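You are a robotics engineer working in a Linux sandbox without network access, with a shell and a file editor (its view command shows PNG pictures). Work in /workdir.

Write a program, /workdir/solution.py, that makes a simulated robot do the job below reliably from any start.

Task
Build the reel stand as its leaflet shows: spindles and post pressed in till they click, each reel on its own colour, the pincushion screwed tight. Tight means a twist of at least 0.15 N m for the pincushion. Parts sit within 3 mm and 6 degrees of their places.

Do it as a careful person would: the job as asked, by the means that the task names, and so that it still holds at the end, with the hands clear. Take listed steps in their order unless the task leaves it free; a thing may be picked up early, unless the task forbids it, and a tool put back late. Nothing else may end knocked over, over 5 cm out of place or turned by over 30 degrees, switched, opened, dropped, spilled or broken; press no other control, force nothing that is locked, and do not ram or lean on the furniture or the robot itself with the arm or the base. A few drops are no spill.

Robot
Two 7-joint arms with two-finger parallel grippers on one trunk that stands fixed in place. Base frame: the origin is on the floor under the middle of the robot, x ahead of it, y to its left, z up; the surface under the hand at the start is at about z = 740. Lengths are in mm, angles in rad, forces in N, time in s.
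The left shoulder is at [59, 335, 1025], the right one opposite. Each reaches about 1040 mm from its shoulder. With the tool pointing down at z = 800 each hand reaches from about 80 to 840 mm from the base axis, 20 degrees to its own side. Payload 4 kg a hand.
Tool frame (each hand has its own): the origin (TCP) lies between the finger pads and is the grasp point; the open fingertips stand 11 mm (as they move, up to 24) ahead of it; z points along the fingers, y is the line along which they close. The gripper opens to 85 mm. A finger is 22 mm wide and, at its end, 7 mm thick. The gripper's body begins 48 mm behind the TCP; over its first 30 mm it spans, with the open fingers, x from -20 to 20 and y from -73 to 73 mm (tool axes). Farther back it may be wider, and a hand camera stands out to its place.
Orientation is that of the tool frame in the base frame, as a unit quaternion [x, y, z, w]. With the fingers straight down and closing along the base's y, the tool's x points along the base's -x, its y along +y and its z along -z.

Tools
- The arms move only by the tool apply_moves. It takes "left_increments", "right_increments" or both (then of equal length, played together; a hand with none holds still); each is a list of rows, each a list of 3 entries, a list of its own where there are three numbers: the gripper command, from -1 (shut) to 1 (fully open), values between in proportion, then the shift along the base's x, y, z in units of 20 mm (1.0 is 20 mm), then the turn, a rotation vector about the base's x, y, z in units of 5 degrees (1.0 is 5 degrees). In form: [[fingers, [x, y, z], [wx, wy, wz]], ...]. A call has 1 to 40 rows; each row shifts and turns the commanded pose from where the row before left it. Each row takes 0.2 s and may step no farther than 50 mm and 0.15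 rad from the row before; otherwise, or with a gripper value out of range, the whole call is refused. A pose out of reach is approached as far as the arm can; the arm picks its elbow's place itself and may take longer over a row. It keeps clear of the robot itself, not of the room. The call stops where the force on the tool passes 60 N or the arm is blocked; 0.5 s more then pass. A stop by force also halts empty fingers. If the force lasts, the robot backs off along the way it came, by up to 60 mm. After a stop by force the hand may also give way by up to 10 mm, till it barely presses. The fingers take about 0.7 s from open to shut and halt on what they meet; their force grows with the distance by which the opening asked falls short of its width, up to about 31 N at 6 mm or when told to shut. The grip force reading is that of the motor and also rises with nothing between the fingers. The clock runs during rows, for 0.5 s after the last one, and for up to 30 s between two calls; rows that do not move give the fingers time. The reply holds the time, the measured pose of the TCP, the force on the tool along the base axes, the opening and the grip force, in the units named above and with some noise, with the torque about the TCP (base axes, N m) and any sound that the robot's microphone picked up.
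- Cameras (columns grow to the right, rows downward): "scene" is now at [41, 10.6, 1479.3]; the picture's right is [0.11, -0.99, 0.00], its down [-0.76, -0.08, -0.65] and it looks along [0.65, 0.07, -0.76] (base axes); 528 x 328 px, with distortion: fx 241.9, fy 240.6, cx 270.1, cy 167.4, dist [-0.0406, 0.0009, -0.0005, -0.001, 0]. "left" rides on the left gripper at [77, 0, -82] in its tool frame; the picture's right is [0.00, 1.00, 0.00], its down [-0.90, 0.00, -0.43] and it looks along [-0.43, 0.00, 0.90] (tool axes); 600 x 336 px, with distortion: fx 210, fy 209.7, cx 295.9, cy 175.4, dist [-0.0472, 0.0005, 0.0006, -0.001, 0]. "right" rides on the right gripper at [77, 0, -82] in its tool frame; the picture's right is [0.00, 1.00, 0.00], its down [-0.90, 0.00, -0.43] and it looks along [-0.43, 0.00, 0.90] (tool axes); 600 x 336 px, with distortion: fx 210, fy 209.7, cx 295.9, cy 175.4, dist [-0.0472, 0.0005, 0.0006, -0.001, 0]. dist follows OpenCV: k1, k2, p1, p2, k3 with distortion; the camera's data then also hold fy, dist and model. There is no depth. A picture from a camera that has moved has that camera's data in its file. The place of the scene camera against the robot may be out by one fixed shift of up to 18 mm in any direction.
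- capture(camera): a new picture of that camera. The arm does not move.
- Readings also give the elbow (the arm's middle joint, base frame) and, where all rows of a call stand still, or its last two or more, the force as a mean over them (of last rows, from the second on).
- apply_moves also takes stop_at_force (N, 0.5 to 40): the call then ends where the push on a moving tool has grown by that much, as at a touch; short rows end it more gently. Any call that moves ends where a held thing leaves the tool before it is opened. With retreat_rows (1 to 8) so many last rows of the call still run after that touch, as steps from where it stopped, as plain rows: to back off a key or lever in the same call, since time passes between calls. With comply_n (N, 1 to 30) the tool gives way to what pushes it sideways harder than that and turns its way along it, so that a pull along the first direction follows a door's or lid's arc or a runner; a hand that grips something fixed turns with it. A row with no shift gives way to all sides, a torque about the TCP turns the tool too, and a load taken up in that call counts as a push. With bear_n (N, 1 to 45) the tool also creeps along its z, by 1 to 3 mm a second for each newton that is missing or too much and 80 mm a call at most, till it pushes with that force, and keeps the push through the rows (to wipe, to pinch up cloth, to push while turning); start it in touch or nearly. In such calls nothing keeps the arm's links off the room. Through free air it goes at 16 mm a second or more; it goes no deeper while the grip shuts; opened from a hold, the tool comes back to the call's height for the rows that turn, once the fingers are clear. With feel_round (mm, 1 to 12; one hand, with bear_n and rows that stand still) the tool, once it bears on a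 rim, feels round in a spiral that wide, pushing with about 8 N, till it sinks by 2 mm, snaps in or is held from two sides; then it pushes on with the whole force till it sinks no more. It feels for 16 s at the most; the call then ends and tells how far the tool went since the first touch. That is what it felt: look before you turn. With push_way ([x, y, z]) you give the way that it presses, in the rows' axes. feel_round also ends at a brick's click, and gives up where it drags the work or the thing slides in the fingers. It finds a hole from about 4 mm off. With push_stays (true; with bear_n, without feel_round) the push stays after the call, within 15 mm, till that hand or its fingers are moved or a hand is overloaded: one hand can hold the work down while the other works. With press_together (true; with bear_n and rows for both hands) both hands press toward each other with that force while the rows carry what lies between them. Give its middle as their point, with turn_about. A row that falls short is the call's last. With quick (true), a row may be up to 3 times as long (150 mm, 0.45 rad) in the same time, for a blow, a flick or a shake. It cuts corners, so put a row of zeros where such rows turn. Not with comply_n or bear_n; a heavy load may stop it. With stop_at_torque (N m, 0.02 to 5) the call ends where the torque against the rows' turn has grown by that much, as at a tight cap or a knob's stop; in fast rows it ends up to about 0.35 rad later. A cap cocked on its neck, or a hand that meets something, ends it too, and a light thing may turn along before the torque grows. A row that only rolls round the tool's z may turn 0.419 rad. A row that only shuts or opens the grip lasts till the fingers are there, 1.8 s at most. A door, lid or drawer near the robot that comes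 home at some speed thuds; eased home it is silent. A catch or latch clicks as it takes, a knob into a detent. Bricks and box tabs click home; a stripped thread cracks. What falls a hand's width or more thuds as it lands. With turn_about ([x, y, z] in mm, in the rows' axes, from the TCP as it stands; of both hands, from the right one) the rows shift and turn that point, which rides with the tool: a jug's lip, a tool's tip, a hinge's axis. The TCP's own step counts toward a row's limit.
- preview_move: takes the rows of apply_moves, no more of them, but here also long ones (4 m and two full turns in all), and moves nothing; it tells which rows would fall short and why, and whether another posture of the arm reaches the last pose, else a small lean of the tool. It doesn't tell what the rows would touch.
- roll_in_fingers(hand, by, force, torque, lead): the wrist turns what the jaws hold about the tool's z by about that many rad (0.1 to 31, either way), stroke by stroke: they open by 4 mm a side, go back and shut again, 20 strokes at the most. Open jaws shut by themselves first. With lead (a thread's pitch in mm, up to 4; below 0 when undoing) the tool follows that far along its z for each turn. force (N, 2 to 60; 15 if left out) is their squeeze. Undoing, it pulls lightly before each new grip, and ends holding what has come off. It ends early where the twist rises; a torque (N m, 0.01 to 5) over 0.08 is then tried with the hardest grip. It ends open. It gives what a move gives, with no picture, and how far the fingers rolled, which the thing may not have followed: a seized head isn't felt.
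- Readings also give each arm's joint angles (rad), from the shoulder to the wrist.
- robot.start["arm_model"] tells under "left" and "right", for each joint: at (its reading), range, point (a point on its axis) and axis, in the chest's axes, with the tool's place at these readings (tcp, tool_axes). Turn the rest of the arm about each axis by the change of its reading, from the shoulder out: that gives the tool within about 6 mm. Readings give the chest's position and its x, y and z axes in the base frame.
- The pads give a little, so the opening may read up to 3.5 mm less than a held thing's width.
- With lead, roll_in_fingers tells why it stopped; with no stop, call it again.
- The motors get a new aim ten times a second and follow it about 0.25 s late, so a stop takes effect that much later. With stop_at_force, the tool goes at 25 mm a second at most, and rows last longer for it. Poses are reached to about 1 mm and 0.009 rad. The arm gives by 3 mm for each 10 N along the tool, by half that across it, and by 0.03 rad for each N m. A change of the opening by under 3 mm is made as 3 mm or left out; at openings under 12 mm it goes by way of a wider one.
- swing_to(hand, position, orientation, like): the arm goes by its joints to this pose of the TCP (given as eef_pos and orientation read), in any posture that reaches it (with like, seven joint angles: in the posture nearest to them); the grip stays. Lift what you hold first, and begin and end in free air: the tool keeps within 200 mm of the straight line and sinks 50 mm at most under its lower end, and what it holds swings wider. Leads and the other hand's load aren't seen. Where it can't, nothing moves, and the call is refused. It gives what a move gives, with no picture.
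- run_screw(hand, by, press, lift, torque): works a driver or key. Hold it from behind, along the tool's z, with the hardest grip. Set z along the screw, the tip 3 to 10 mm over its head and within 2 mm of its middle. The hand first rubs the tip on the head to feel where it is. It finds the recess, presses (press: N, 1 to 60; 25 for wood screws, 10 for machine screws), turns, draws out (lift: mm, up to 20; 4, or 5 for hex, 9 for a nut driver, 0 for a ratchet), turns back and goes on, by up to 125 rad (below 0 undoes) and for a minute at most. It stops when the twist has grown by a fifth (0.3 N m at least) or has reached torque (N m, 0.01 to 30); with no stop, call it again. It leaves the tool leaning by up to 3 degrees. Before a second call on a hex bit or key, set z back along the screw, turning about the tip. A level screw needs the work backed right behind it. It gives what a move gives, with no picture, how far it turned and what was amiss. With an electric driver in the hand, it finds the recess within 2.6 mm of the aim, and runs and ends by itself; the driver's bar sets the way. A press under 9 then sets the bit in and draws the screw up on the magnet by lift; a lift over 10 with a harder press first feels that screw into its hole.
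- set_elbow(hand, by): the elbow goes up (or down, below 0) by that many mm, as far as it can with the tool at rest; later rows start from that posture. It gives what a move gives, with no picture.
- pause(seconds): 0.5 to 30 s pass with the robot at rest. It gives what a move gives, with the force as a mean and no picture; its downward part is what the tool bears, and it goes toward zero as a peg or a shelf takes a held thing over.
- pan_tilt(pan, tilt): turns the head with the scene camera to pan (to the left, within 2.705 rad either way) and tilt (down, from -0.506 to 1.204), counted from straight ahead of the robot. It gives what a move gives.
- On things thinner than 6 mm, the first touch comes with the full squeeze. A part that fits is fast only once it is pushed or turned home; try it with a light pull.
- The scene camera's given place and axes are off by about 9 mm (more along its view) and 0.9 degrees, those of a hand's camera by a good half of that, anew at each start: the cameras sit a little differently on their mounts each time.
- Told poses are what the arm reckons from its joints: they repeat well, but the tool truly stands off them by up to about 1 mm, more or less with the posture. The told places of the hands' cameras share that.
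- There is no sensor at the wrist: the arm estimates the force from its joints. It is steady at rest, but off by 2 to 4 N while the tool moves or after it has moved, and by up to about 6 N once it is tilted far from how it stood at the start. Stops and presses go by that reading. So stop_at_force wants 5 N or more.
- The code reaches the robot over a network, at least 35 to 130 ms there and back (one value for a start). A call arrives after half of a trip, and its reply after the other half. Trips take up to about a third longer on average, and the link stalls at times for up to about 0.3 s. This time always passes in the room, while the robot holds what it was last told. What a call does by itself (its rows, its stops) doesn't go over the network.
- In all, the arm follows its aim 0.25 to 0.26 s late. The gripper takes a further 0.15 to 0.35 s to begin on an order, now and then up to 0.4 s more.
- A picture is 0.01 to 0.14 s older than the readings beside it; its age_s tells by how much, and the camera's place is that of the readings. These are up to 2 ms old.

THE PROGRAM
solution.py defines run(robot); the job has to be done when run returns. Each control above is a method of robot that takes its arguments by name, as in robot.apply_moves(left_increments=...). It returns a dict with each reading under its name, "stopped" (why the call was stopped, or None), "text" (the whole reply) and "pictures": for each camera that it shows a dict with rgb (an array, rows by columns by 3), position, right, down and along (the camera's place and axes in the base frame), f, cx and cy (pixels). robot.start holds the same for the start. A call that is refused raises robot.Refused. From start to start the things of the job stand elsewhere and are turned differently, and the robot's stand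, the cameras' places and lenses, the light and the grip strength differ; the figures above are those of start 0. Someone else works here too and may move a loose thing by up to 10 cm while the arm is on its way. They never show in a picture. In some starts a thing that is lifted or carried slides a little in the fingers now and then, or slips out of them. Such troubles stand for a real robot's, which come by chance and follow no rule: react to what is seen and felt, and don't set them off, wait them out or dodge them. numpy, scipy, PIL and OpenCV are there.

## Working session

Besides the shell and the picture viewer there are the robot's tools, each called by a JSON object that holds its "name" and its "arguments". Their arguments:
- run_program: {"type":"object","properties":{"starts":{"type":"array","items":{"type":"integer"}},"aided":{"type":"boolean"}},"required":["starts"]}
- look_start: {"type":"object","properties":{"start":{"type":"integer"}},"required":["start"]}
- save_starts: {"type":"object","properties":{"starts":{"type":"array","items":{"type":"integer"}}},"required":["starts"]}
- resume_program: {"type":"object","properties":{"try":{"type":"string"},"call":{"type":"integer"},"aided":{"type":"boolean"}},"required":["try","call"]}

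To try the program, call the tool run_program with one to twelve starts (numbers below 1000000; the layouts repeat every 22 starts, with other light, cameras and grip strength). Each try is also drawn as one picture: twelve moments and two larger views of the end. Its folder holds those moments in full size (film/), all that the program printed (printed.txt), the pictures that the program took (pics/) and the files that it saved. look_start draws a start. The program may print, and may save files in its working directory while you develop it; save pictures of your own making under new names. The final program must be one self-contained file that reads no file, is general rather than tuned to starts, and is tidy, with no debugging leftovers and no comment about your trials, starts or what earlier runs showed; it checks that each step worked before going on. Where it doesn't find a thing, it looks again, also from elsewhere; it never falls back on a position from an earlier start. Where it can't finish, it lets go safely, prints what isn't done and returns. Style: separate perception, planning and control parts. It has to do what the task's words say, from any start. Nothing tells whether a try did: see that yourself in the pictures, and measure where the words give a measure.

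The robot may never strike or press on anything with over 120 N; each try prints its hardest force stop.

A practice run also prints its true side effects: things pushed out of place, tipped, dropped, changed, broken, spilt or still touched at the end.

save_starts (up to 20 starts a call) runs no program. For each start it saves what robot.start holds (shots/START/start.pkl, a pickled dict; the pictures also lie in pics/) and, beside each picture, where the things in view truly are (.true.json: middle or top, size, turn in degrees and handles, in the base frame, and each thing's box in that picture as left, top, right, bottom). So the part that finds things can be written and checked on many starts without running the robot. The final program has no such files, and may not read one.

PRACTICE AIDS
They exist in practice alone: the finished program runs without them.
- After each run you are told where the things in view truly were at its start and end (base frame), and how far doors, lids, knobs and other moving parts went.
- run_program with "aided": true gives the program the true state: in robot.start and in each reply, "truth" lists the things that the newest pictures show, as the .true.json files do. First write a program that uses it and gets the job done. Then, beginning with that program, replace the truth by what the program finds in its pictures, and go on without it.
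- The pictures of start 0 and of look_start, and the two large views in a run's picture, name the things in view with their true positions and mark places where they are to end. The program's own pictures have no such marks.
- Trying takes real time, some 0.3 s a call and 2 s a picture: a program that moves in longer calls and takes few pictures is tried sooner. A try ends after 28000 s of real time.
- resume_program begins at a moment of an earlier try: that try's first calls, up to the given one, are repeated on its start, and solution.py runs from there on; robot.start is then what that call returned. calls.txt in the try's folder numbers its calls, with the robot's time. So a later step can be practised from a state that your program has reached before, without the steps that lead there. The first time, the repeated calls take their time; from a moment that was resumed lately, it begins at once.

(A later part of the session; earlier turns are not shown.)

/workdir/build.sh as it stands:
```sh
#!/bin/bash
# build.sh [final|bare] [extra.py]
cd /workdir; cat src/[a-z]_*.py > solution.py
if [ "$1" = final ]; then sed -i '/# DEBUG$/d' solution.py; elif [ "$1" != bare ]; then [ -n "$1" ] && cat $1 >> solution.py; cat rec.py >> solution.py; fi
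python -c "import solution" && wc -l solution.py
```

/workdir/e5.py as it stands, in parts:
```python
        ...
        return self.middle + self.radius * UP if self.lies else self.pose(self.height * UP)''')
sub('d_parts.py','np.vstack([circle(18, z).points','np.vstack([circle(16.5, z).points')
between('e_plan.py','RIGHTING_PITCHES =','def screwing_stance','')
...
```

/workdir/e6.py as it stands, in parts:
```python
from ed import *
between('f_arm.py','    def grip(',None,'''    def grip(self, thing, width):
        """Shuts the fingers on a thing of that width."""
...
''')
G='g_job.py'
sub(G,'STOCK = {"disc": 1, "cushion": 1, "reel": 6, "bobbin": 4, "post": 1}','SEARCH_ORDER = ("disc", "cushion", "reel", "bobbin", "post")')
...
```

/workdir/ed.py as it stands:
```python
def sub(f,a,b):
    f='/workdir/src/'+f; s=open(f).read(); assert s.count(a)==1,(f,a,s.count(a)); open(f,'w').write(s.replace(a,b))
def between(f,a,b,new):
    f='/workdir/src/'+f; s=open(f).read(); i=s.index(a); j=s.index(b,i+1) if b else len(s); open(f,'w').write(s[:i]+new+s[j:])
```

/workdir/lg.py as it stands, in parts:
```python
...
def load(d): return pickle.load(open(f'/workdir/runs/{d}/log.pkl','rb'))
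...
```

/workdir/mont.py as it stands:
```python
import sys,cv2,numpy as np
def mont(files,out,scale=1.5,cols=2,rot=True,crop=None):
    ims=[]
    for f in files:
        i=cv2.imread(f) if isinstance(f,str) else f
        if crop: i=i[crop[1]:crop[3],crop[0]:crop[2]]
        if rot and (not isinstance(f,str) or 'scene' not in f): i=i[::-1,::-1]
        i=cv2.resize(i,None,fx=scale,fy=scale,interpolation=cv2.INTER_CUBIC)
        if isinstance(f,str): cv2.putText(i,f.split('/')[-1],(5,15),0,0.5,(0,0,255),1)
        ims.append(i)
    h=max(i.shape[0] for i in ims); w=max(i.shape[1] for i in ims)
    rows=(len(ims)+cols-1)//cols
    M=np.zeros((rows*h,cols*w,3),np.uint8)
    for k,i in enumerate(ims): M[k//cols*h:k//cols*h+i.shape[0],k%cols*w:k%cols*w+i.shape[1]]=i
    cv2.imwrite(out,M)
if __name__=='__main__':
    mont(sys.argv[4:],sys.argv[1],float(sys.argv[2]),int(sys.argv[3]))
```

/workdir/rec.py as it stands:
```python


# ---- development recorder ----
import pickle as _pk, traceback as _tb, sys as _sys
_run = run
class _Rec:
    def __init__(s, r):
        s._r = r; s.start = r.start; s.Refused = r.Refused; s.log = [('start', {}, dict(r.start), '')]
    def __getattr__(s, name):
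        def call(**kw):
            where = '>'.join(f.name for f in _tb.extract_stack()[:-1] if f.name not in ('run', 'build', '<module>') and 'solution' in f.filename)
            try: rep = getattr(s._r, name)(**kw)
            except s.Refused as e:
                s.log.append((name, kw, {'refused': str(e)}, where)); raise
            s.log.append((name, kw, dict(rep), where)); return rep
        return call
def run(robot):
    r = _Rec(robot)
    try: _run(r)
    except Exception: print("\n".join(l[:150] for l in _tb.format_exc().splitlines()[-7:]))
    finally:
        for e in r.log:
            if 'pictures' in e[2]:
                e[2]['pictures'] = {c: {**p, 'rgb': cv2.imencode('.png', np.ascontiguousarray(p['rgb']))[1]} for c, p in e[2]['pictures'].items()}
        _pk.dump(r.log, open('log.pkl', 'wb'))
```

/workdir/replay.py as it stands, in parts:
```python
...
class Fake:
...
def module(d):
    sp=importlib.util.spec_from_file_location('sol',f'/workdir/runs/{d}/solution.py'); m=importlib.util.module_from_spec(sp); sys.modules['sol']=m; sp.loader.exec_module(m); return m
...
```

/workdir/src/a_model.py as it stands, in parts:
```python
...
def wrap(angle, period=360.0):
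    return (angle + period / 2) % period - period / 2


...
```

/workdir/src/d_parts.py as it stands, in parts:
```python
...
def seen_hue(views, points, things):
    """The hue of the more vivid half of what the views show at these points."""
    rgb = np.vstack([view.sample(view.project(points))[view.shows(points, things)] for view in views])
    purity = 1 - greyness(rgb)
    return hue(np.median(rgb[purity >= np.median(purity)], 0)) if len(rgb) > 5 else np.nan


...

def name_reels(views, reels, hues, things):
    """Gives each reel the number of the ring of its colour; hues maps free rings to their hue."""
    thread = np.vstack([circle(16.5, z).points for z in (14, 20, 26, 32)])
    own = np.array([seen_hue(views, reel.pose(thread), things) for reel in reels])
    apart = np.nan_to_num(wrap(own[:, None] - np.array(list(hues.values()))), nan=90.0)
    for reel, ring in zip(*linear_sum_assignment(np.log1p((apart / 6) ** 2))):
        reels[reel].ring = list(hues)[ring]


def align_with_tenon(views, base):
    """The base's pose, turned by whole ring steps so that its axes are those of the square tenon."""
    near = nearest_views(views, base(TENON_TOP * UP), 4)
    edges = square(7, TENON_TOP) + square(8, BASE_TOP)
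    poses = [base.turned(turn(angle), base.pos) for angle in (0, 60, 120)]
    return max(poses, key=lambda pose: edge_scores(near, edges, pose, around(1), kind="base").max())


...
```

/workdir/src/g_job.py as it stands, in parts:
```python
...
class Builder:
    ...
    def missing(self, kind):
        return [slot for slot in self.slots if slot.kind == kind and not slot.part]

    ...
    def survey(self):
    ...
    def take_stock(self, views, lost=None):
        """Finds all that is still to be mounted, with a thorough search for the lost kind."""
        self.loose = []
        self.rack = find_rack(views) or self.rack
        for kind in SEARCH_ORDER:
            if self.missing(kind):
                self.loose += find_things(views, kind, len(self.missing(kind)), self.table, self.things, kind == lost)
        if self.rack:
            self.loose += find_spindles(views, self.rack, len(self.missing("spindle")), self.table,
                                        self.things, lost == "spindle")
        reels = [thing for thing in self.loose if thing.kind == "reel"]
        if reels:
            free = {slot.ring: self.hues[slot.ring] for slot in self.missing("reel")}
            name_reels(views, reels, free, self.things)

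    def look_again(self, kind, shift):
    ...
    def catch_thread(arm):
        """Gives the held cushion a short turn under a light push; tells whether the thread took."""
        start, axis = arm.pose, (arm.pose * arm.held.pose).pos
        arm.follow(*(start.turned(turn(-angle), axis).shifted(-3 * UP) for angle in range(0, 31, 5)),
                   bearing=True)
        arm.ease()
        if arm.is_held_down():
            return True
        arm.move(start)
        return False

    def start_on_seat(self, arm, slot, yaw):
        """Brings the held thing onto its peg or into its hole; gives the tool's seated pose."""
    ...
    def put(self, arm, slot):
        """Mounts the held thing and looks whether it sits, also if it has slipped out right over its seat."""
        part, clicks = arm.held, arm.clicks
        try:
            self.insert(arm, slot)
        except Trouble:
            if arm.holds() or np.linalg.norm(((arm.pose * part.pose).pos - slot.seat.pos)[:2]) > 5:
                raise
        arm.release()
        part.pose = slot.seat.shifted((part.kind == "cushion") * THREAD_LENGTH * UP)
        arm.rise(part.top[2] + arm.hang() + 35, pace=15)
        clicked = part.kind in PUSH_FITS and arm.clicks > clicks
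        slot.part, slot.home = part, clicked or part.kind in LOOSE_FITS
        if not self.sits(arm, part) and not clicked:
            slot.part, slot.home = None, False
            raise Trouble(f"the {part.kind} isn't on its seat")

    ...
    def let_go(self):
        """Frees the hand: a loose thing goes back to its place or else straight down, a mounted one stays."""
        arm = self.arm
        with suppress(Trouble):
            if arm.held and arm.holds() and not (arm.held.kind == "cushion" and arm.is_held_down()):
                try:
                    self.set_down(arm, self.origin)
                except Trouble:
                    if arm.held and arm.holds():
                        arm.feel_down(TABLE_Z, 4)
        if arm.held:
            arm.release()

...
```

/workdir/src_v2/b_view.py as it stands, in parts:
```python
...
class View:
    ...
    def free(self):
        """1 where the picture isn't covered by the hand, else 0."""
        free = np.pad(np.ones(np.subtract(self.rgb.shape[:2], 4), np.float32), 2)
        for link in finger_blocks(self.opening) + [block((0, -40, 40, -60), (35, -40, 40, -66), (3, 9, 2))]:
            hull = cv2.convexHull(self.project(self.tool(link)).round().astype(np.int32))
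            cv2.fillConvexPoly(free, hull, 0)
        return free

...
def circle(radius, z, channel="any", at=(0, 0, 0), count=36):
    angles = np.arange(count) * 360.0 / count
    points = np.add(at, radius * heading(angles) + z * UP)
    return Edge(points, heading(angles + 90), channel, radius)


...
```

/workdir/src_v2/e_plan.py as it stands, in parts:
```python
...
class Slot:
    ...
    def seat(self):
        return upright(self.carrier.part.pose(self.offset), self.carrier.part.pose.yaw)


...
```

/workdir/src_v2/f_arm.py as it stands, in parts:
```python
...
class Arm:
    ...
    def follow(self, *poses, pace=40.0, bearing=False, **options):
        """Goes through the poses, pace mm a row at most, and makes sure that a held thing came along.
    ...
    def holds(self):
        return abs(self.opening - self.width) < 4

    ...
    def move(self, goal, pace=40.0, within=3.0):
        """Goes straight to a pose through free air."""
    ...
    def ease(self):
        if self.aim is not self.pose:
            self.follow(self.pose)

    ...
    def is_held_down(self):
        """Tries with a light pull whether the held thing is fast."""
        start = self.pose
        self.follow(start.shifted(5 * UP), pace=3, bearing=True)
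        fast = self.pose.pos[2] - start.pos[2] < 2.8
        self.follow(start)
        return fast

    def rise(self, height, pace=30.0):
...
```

View /workdir/runs/040_start549/film.png

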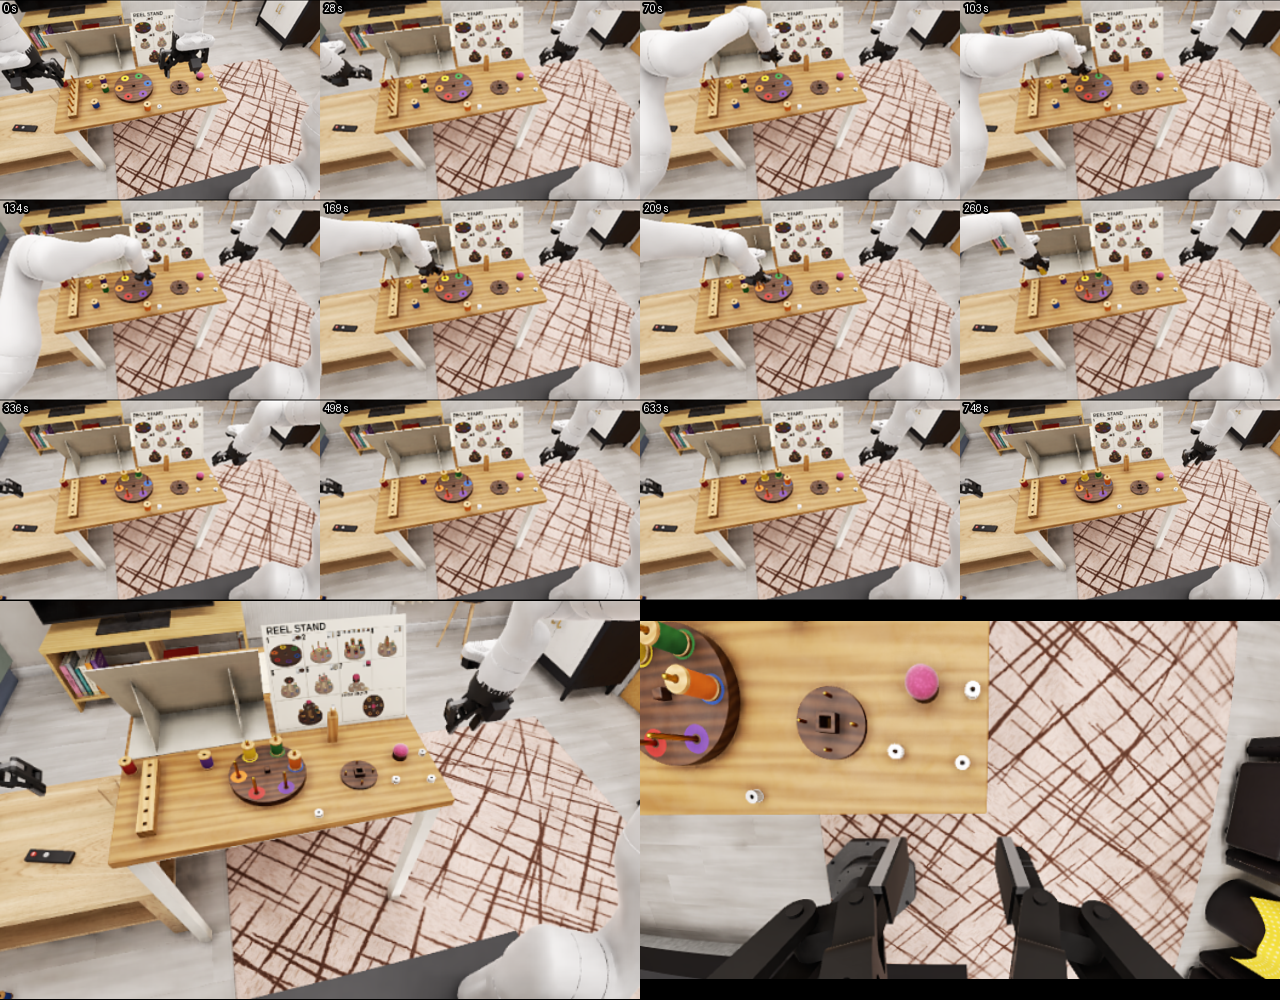

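```bash
cd /workdir && cat dev.py; cat replay.py; ls runs/039_start33; ls *.pkl v | head -40
```

```text
import pickle,cv2,sys,glob,time
for f in sorted(glob.glob('/workdir/src/[a-z]_*.py')): exec(compile(open(f).read(),f,'exec'))
from mont import mont
np.set_printoptions(suppress=True,precision=2,linewidth=170)
def mk(p,mount=np.zeros(6)):
    p={'tag':'','width':85,**p}
    v=View(p,Pose(np.array(p['tcp'],float),Rotation.from_quat(p['quat'])),p['width'],mount); v.tag=p['tag']; v.truth=p.get('truth'); v.cam=p['cam']; return v
def draw(v,items,k=4,half=None,centre=None,gamma=0.8,text=''):
    """items: list of (edges,pose,things)"""
    pts=[]
    for edges,pose,things in items:
        e=in_sight(v,edges,pose,things)
        if e: pts.append(v.project(pose(np.vstack([x.points for x in e]))))
    pts=np.vstack(pts) if pts else np.zeros((0,2))
    if centre is None: centre=(pts.min(0)+pts.max(0))/2 if len(pts) else np.array([300,170])
    if half is None: half=200//k
    o=np.round(centre-half).astype(int)
    pad=cv2.copyMakeBorder(v.rgb,400,400,400,400,cv2.BORDER_CONSTANT)
    o=np.clip(o,-400,[600,336])
    im=pad[o[1]+400:o[1]+400+2*half,o[0]+400:o[0]+400+2*half]
    im=(255*np.clip(im,0,1)**gamma).astype(np.uint8)[:,:,::-1]
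    im=cv2.resize(im,None,fx=k,fy=k,interpolation=cv2.INTER_CUBIC)
    for q in (pts-o+0.5)*k-0.5: cv2.circle(im,tuple(np.round(q).astype(int).tolist()),1,(255,255,0),-1)
    cv2.putText(im,text,(3,12),0,0.45,(0,0,255),1)
    return im

import replay as _rp, lg as _lg
from types import SimpleNamespace as _NS
_logs={}
def state(d,i):
    if d not in _logs: _logs[d]=(_lg.load(d),_rp.states(d))
    L,S=_logs[d]; s=S[i]
    P=lambda p:Pose(p[0].copy(),Rotation.from_quat(p[1]))
    T=lambda t:t and Thing(t[0],P(t[1]),t[2])
    p=L[i][2]['pictures'][s['side']]
    v=View({**p,'rgb':cv2.imdecode(p['rgb'],1)},P(s['tool']),s['opening'],s['mount'])
    n=_NS(v=v,held=T(s['held']),base=T(s['base']),rack=T(s['rack']),loose=[T(t) for t in s['loose']],mounted=[T(t) for t in s['mounted']],where=s['where'],i=i,side=s['side'],table=s['table'] and (Table(*s['table']) if len(s['table'])==3 else Table(s['table'][0][:,0].min(0),s['table'][0][:,0].max(0),s['table'][1])),hues=s['hues'])
    n.things=[t for t in [n.base,n.rack]+n.loose+n.mounted if t]
    return n
def caps(d,pat=''):
    import re
    return [i for i,s in _rp.states(d).items() if re.search(pat,s['where'])]
"""Replays a recorded try against the solution.py that was run (or the current one)."""
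import importlib.util,cv2,sys,pickle
from lg import load
class End(BaseException): pass
class Fake:
    class Refused(Exception): pass
    def __init__(s,log,until=None):
        s.log=log; s.i=0; s.start=s.dec(log[0][2]); s.until=until or len(log)
    def dec(s,r):
        r=dict(r)
        if 'pictures' in r: r['pictures']={c:{**p,'rgb':cv2.imdecode(p['rgb'],1)} for c,p in r['pictures'].items()}
        return r
    def __getattr__(s,name):
        def call(**kw):
            s.i+=1
            if s.i>=s.until: raise End()
            n,k,r,w=s.log[s.i]
            if n!=name: print('MISMATCH',s.i,n,name); raise End()
            if 'refused' in r: raise s.Refused(r['refused'])
            return s.dec(r)
        return call
def module(d):
    sp=importlib.util.spec_from_file_location('sol',f'/workdir/runs/{d}/solution.py'); m=importlib.util.module_from_spec(sp); sys.modules['sol']=m; sp.loader.exec_module(m); return m
def states(d,quiet=True):
    """Replays, and gives for each capture: the view and a snapshot of the things."""
    import os,io,contextlib
    f=f'/workdir/runs/{d}/states.pkl'
    if os.path.exists(f): return pickle.load(open(f,'rb'))
    m=module(d); fake=Fake(load(d)); out={}
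    b=m.Builder(fake); look=m.Arm.look
    P=lambda p:(p.pos.copy(),p.rot.as_quat())
    T=lambda t:t and (t.kind,P(t.pose),t.ring)
    def spy(arm,*a,**k):
        v=look(arm,*a,**k)
        out[fake.i]=dict(side=arm.side,tool=P(arm.pose),opening=arm.opening,mount=arm.mount.copy(),held=T(arm.held),base=T(b.base),rack=T(b.rack),loose=[T(t) for t in b.loose],mounted=[T(t) for t in b.mounted],where=fake.log[fake.i][3],table=b.table and ((b.table.low,b.table.high,b.table.back) if hasattr(b.table,'low') else (b.table.outline[:,0].min(0),b.table.outline[:,0].max(0),b.table.back)),hues=b.hues)
        return v
    m.Arm.look=spy
    with contextlib.redirect_stdout(io.StringIO()):
        try: b.build()
        except End: pass
        except Exception as e: print('EXC',e,file=sys.stderr)
    last={s['side']:s['mount'] for s in out.values()}
    for s in out.values():
        if not s['mount'].any(): s['mount']=last[s['side']]
    if fake.i<len(fake.log)-1: print('replayed only',fake.i,len(fake.log))
    pickle.dump(out,open(f,'wb')); return out
if __name__=='__main__':
    for d in sys.argv[1:]: print(d,len(states(d)))
calls.txt
film
film.png
log.pkl
pics
printed.txt
solution.py
calobs.pkl
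mounts.pkl

v:
a.png
b.png
cushion.png
post.png
reel.png
sc0.png
sc1.png
sc2.png
sc3.png
spindle.png
```

```bash
cd /workdir && cat > t41.py <<'E'
import sys,io,contextlib,numpy as np
import replay as rp
from lg import load
np.set_printoptions(suppress=True,precision=0,linewidth=170)
for d in sys.argv[1:]:
    m=rp.module(d); fake=rp.Fake(load(d)); b=m.Builder(fake)
    orig=m.name_reels
    def spy(views,reels,hues,things):
        orig(views,reels,hues,things)
        thread=np.vstack([m.circle(16.5,z).points for z in (14,20,26,32)])
        own=np.array([m.seen_hue(views,r.pose(thread),things) for r in reels])
        o=sorted((hues[r.ring],m.wrap(h-hues[r.ring])) for r,h in zip(reels,own))
        print(d,np.array(o)[:,0],np.array(o)[:,1],flush=True)
    m.name_reels=spy
    b.survey()
E
ls runs | grep -E '^0(39|40)_' > /tmp/l.txt; (timeout 560 python t41.py $(head -12 /tmp/l.txt) > o1.txt 2>&1 &) ; timeout 560 python t41.py $(tail -12 /tmp/l.txt) > o2.txt 2>&1; sleep 15; cat o1.txt o2.txt
```

```text
039_start33 [-144.  -83.    3.   20.   44.  109.] [ 7.  5. -0. -1.  1. -0.]
039_start34 [-145.  -85.    3.   20.   44.  111.] [ 8.  5.  0. -0. -1. -1.]
039_start35 [-144.  -82.    3.   21.   43.  107.] [ 7.  9.  0. -2.  1. -4.]
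039_start36 [-142.  -80.    3.   24.   45.  107.] [20.  6. -0. -5. -3. -0.]
039_start37 [-146.  -79.    3.   20.   43.  108.] [ 9.  2. -0.  0.  2.  3.]
039_start38 [-147.  -74.    3.   21.   42.  106.] [10.  4. -0. -2.  2. -0.]
039_start39 [-145.  -84.    3.   20.   43.  109.] [ 5.  4.  0. -1.  1. -5.]
039_start40 [-143.  -82.    3.   22.   43.  110.] [ 5.  5. -0. -2.  1.  0.]
039_start41 [-142.  -85.    3.   21.   45.  109.] [ 9. 15.  0. -1. -2. -2.]
039_start42 [-144.  -79.    3.   20.   43.  107.] [ 7.  6.  0. -1. -1. -4.]
039_start43 [-143.  -78.    3.   20.   45.  106.] [ 8. 11.  1. -3. -3. -3.]
039_start44 [-146.  -81.    3.   20.   43.  109.] [ 8.  5. -1. -0.  0.  1.]
040_start1054 [-147.  -71.    3.   20.   41.  105.] [10.  3. -0. -1. -1. -2.]
040_start1155 [-143.  -82.    3.   20.   44.  108.] [ 7. 10. -0. -0. -0. -1.]
040_start1256 [-144.  -76.    3.   22.   43.  105.] [ 7.  6. -0. -2.  0.  0.]
040_start145 [-146.  -81.    3.   20.   44.  108.] [ 9.  5. -0. -1. -0. -0.]
040_start246 [-147.  -79.    3.   20.   43.  108.] [10.  5. -1. -1.  0.  3.]
040_start347 [-146.  -81.    3.   20.   42.  109.] [ 7.  4.  0. -0.  2. -7.]
040_start448 [-146.  -79.    3.   20.   43.  108.] [ 7.  3.  0. -0.  0.  1.]
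040_start549 [-145.  -69.    4.   21.   42.  103.] [ 8.  1. -0. -2. -1.  0.]
040_start650 [-142.  -83.    3.   20.   45.  108.] [ 5.  9. -0. -1. -3. -1.]
040_start751 [-150.  -79.    3.   22.   43.  109.] [12.  2.  0. -3. -1.  2.]
040_start852 [-148.  -73.    3.   21.   43.  108.] [10. -4. -1. -3.  1.  2.]
040_start953 [-145.  -78.    3.   20.   43.  106.] [ 8.  3. -0. -1.  1.  1.]
```

```bash
cd /workdir && cat > /tmp/e.py <<'E'
from ed import *
between('d_parts.py','def name_reels(','def align_with_tenon(','''def name_reels(views, reels, hues, free, things):
    """Gives each reel the number of one of the free rings, unless another ring's hue is clearly nearer."""
    thread = np.vstack([circle(16.5, z).points for z in (14, 20, 26, 32)])
    own = np.array([seen_hue(views, reel.pose(thread), things) for reel in reels])
    apart = np.nan_to_num(abs(wrap(own[:, None] - hues)), nan=90.0)
    alike = apart < apart.min(1, keepdims=True) + 10
    costs = np.where(alike, np.log1p((apart / 6) ** 2), 20)
    for reel, k in zip(*linear_sum_assignment(costs[:, free])):
        if alike[reel, free[k]]:
            reels[reel].ring = free[k]


''')
sub('g_job.py','''            free = {slot.ring: self.hues[slot.ring] for slot in self.missing("reel")}
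            name_reels(views, reels, free, self.things)
''','''            name_reels(views, reels, self.hues, [slot.ring for slot in self.missing("reel")], self.things)
''')
sub('g_job.py','''            return True
        arm.move(start)
        return False
''','''            return True
        arm.follow(start, bearing=True)
        arm.ease()
        return False
''')
sub('g_job.py','''            if arm.holds() or np.linalg.norm(((arm.pose * part.pose).pos - slot.seat.pos)[:2]) > 5:
                raise
''','''            over_seat = np.linalg.norm(((arm.pose * part.pose).pos - slot.seat.pos)[:2]) < 5
            if not over_seat or arm.holds_loose():
                raise
''')
sub('g_job.py','''            if arm.held and arm.holds() and not (arm.held.kind == "cushion" and arm.is_held_down()):
''','''            if arm.holds_loose():
''')
sub('f_arm.py','''        fast = self.pose.pos[2] - start.pos[2] < 2.8
        self.follow(start)
        return fast
''','''        fast = self.pose.pos[2] - start.pos[2] < 3.4
        self.follow(start)
        return fast

    def holds_loose(self):
        """Whether the fingers hold a thing that can be lifted away, unlike a cushion in its thread."""
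        return self.held and self.holds() and not (self.held.kind == "cushion" and self.is_held_down())
''')
E
cat ed.py; python /tmp/e.py; grep -n "def name_reels" -A14 src/d_parts.py; cat resume.py; cat x7.py
```

```text
def sub(f,a,b):
    f='/workdir/src/'+f; s=open(f).read(); assert s.count(a)==1,(f,a,s.count(a)); open(f,'w').write(s.replace(a,b))
def between(f,a,b,new):
    f='/workdir/src/'+f; s=open(f).read(); i=s.index(a); j=s.index(b,i+1) if b else len(s); open(f,'w').write(s[:i]+new+s[j:])
272:def name_reels(views, reels, hues, free, things):
273-    """Gives each reel the number of one of the free rings, unless another ring's hue is clearly nearer."""
274-    thread = np.vstack([circle(16.5, z).points for z in (14, 20, 26, 32)])
275-    own = np.array([seen_hue(views, reel.pose(thread), things) for reel in reels])
276-    apart = np.nan_to_num(abs(wrap(own[:, None] - hues)), nan=90.0)
277-    alike = apart < apart.min(1, keepdims=True) + 10
278-    costs = np.where(alike, np.log1p((apart / 6) ** 2), 20)
279-    for reel, k in zip(*linear_sum_assignment(costs[:, free])):
280-        if alike[reel, free[k]]:
281-            reels[reel].ring = free[k]
282-
283-
284-def align_with_tenon(views, base):
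285-    """The base's pose, turned by whole ring steps so that its axes are those of the square tenon."""
286-    near = nearest_views(views, base(TENON_TOP * UP), 4)
"""resume.py RUN CALL [extra.py]: writes a solution.py that goes on from that call with the current sources."""
import sys,pickle,os,io,contextlib,base64,subprocess
from replay import *
d,n=sys.argv[1],int(sys.argv[2]); f=f'/workdir/runs/{d}/snap{n}.pkl'
if not os.path.exists(f):
    m=module(d); fake=Fake(load(d),n+1); b=m.Builder(fake)
    with contextlib.redirect_stdout(io.StringIO()):
        try: b.build()
        except End: pass
    assert fake.i==n+1,fake.i
    b.robot=None
    for a in b.arms.values(): a.robot=None
    pickle.dump(b,open(f,'wb'))
subprocess.run('./build.sh bare',shell=True)
stub=f'''
import pickle as _p, io as _io, base64 as _b
class _U(_p.Unpickler):
    def find_class(s,m,n): return (_B if n=='Builder' else globals()[n]) if m=='sol' else super().find_class(m,n)
_B=Builder
def _make(robot):
    b=_U(_io.BytesIO(_b.b64decode({base64.b64encode(open(f,'rb').read())!r}))).load()
    b.robot=robot
    for a in b.arms.values(): a.robot=robot
    def build():
        todo=[s for s in b.slots if not s.home]
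        if b.arm.held and not todo[0].part:
            try: b.put(b.arm,todo[0])
            except Trouble as t: print(t); b.let_go(); b.look_again(todo[0].kind,0)
        for s in todo[:_N]: b.fill(s)
    b.build=build
    return b
_N=99
_run0=run
def run(robot):
    global Builder
    globals()['_Builder']=Builder; Builder=_make
    try: _run0(robot)
    finally: Builder=_B
'''
extra=open(sys.argv[3]).read() if len(sys.argv)>3 else ''
open('solution.py','a').write(stub+extra+open('rec.py').read())

_N=1
_make0=_make
def _make(robot):
    b=_make0(robot); bb=b.build
    def build():
        b.look_again('spindle',0); bb()
    b.build=build; return b
_df=dome_first
def dome_first(views,spindle,carried):
    p=_df(views,spindle,carried); print('tilt',round(p.tilt))
    return p if p.tilt<90 else replace(spindle,pose=p).end_for_end
```

```bash
cd /workdir && cat > x9.py <<'E'

_ihd=Arm.is_held_down; _cnt=[0]
def _first_false(self):
    z=self.pose.pos[2]; r=_ihd(self); _cnt[0]+=1
    print('pull test',_cnt[0],r,round(z,1))
    return r and _cnt[0]>1
Arm.is_held_down=_first_false
E
time python resume.py 040_start145 390 x9.py
```

```text
2057 solution.py
real	0m58.680s
user	0m59.085s
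sys	0m0.870s
```

{"name": "resume_program", "arguments": {"try": "040_start145", "call": 390}}

```text
start 145: the program ran to its end; ended at 976 s after 308 calls; force stops 0; side effects: none; picture: runs/041_start145/film.png
truly, at the start (base frame, mm): reel stand base middle [701.0, 84.0, 758.0], turned -89.0 degrees; red cotton reel middle [587.0, 291.0, 763.0], turned -6.0 degrees; orange cotton reel middle [582.0, -89.0, 763.0], turned -25.0 degrees; yellow cotton reel middle [734.0, 307.0, 763.0], turned -62.0 degrees; green cotton reel middle [709.0, 231.0, 763.0], turned -176.0 degrees; blue cotton reel middle [666.0, 291.0, 763.0], turned -110.0 degrees; purple cotton reel middle [803.0, 241.0, 763.0], turned -113.0 degrees; bobbin disc middle [606.0, -228.0, 752.0], turned -69.0 degrees; bobbin middle [678.0, -106.0, 746.0], turned -44.0 degrees; bobbin middle [576.0, -325.0, 746.0], turned -164.0 degrees; bobbin middle [692.0, -54.0, 746.0], turned 94.0 degrees; bobbin middle [766.0, -186.0, 746.0], turned -154.0 degrees; spindle middle [557.0, 444.0, 783.0], turned -97.0 degrees; spindle middle [597.0, 439.0, 783.0], turned -97.0 degrees; spindle middle [636.0, 434.0, 783.0], turned -97.0 degrees; spindle middle [676.0, 430.0, 783.0], turned -97.0 degrees
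truly, at the end (base frame, mm): reel stand base middle [705.0, 86.0, 758.0], turned -91.0 degrees; red cotton reel middle [638.0, 126.0, 785.0], turned -23.0 degrees; orange cotton reel middle [705.0, 164.0, 785.0], turned -12.0 degrees; yellow cotton reel middle [773.0, 124.0, 785.0], turned -78.0 degrees; green cotton reel middle [771.0, 46.0, 785.0], turned 169.0 degrees; blue cotton reel middle [704.0, 8.0, 785.0], turned -134.0 degrees; purple cotton reel middle [636.0, 47.0, 785.0], turned -134.0 degrees; bobbin disc middle [705.0, 86.0, 869.0], turned -91.0 degrees; bobbin middle [704.0, 48.0, 871.0], turned 3.0 degrees; bobbin middle [742.0, 85.0, 871.0], turned -147.0 degrees; bobbin middle [705.0, 124.0, 871.0], turned 144.0 degrees; bobbin middle [667.0, 86.0, 871.0], turned -133.0 degrees; spindle middle [772.0, 46.0, 786.0], turned -133.0 degrees; spindle middle [773.0, 124.0, 786.0], turned -126.0 degrees; spindle middle [704.0, 8.0, 786.0], turned -136.0 degrees; spindle middle [706.0, 164.0, 786.0], turned -123.0 degrees
pull test 1 True 918.8
pull test 2 True 918.8
304 tight 2142.0 [-0.09 -0.01  0.12  0.18  0.73] 0.13
```

```bash
cd /workdir && ./build.sh
```

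```text
2082 solution.py
```

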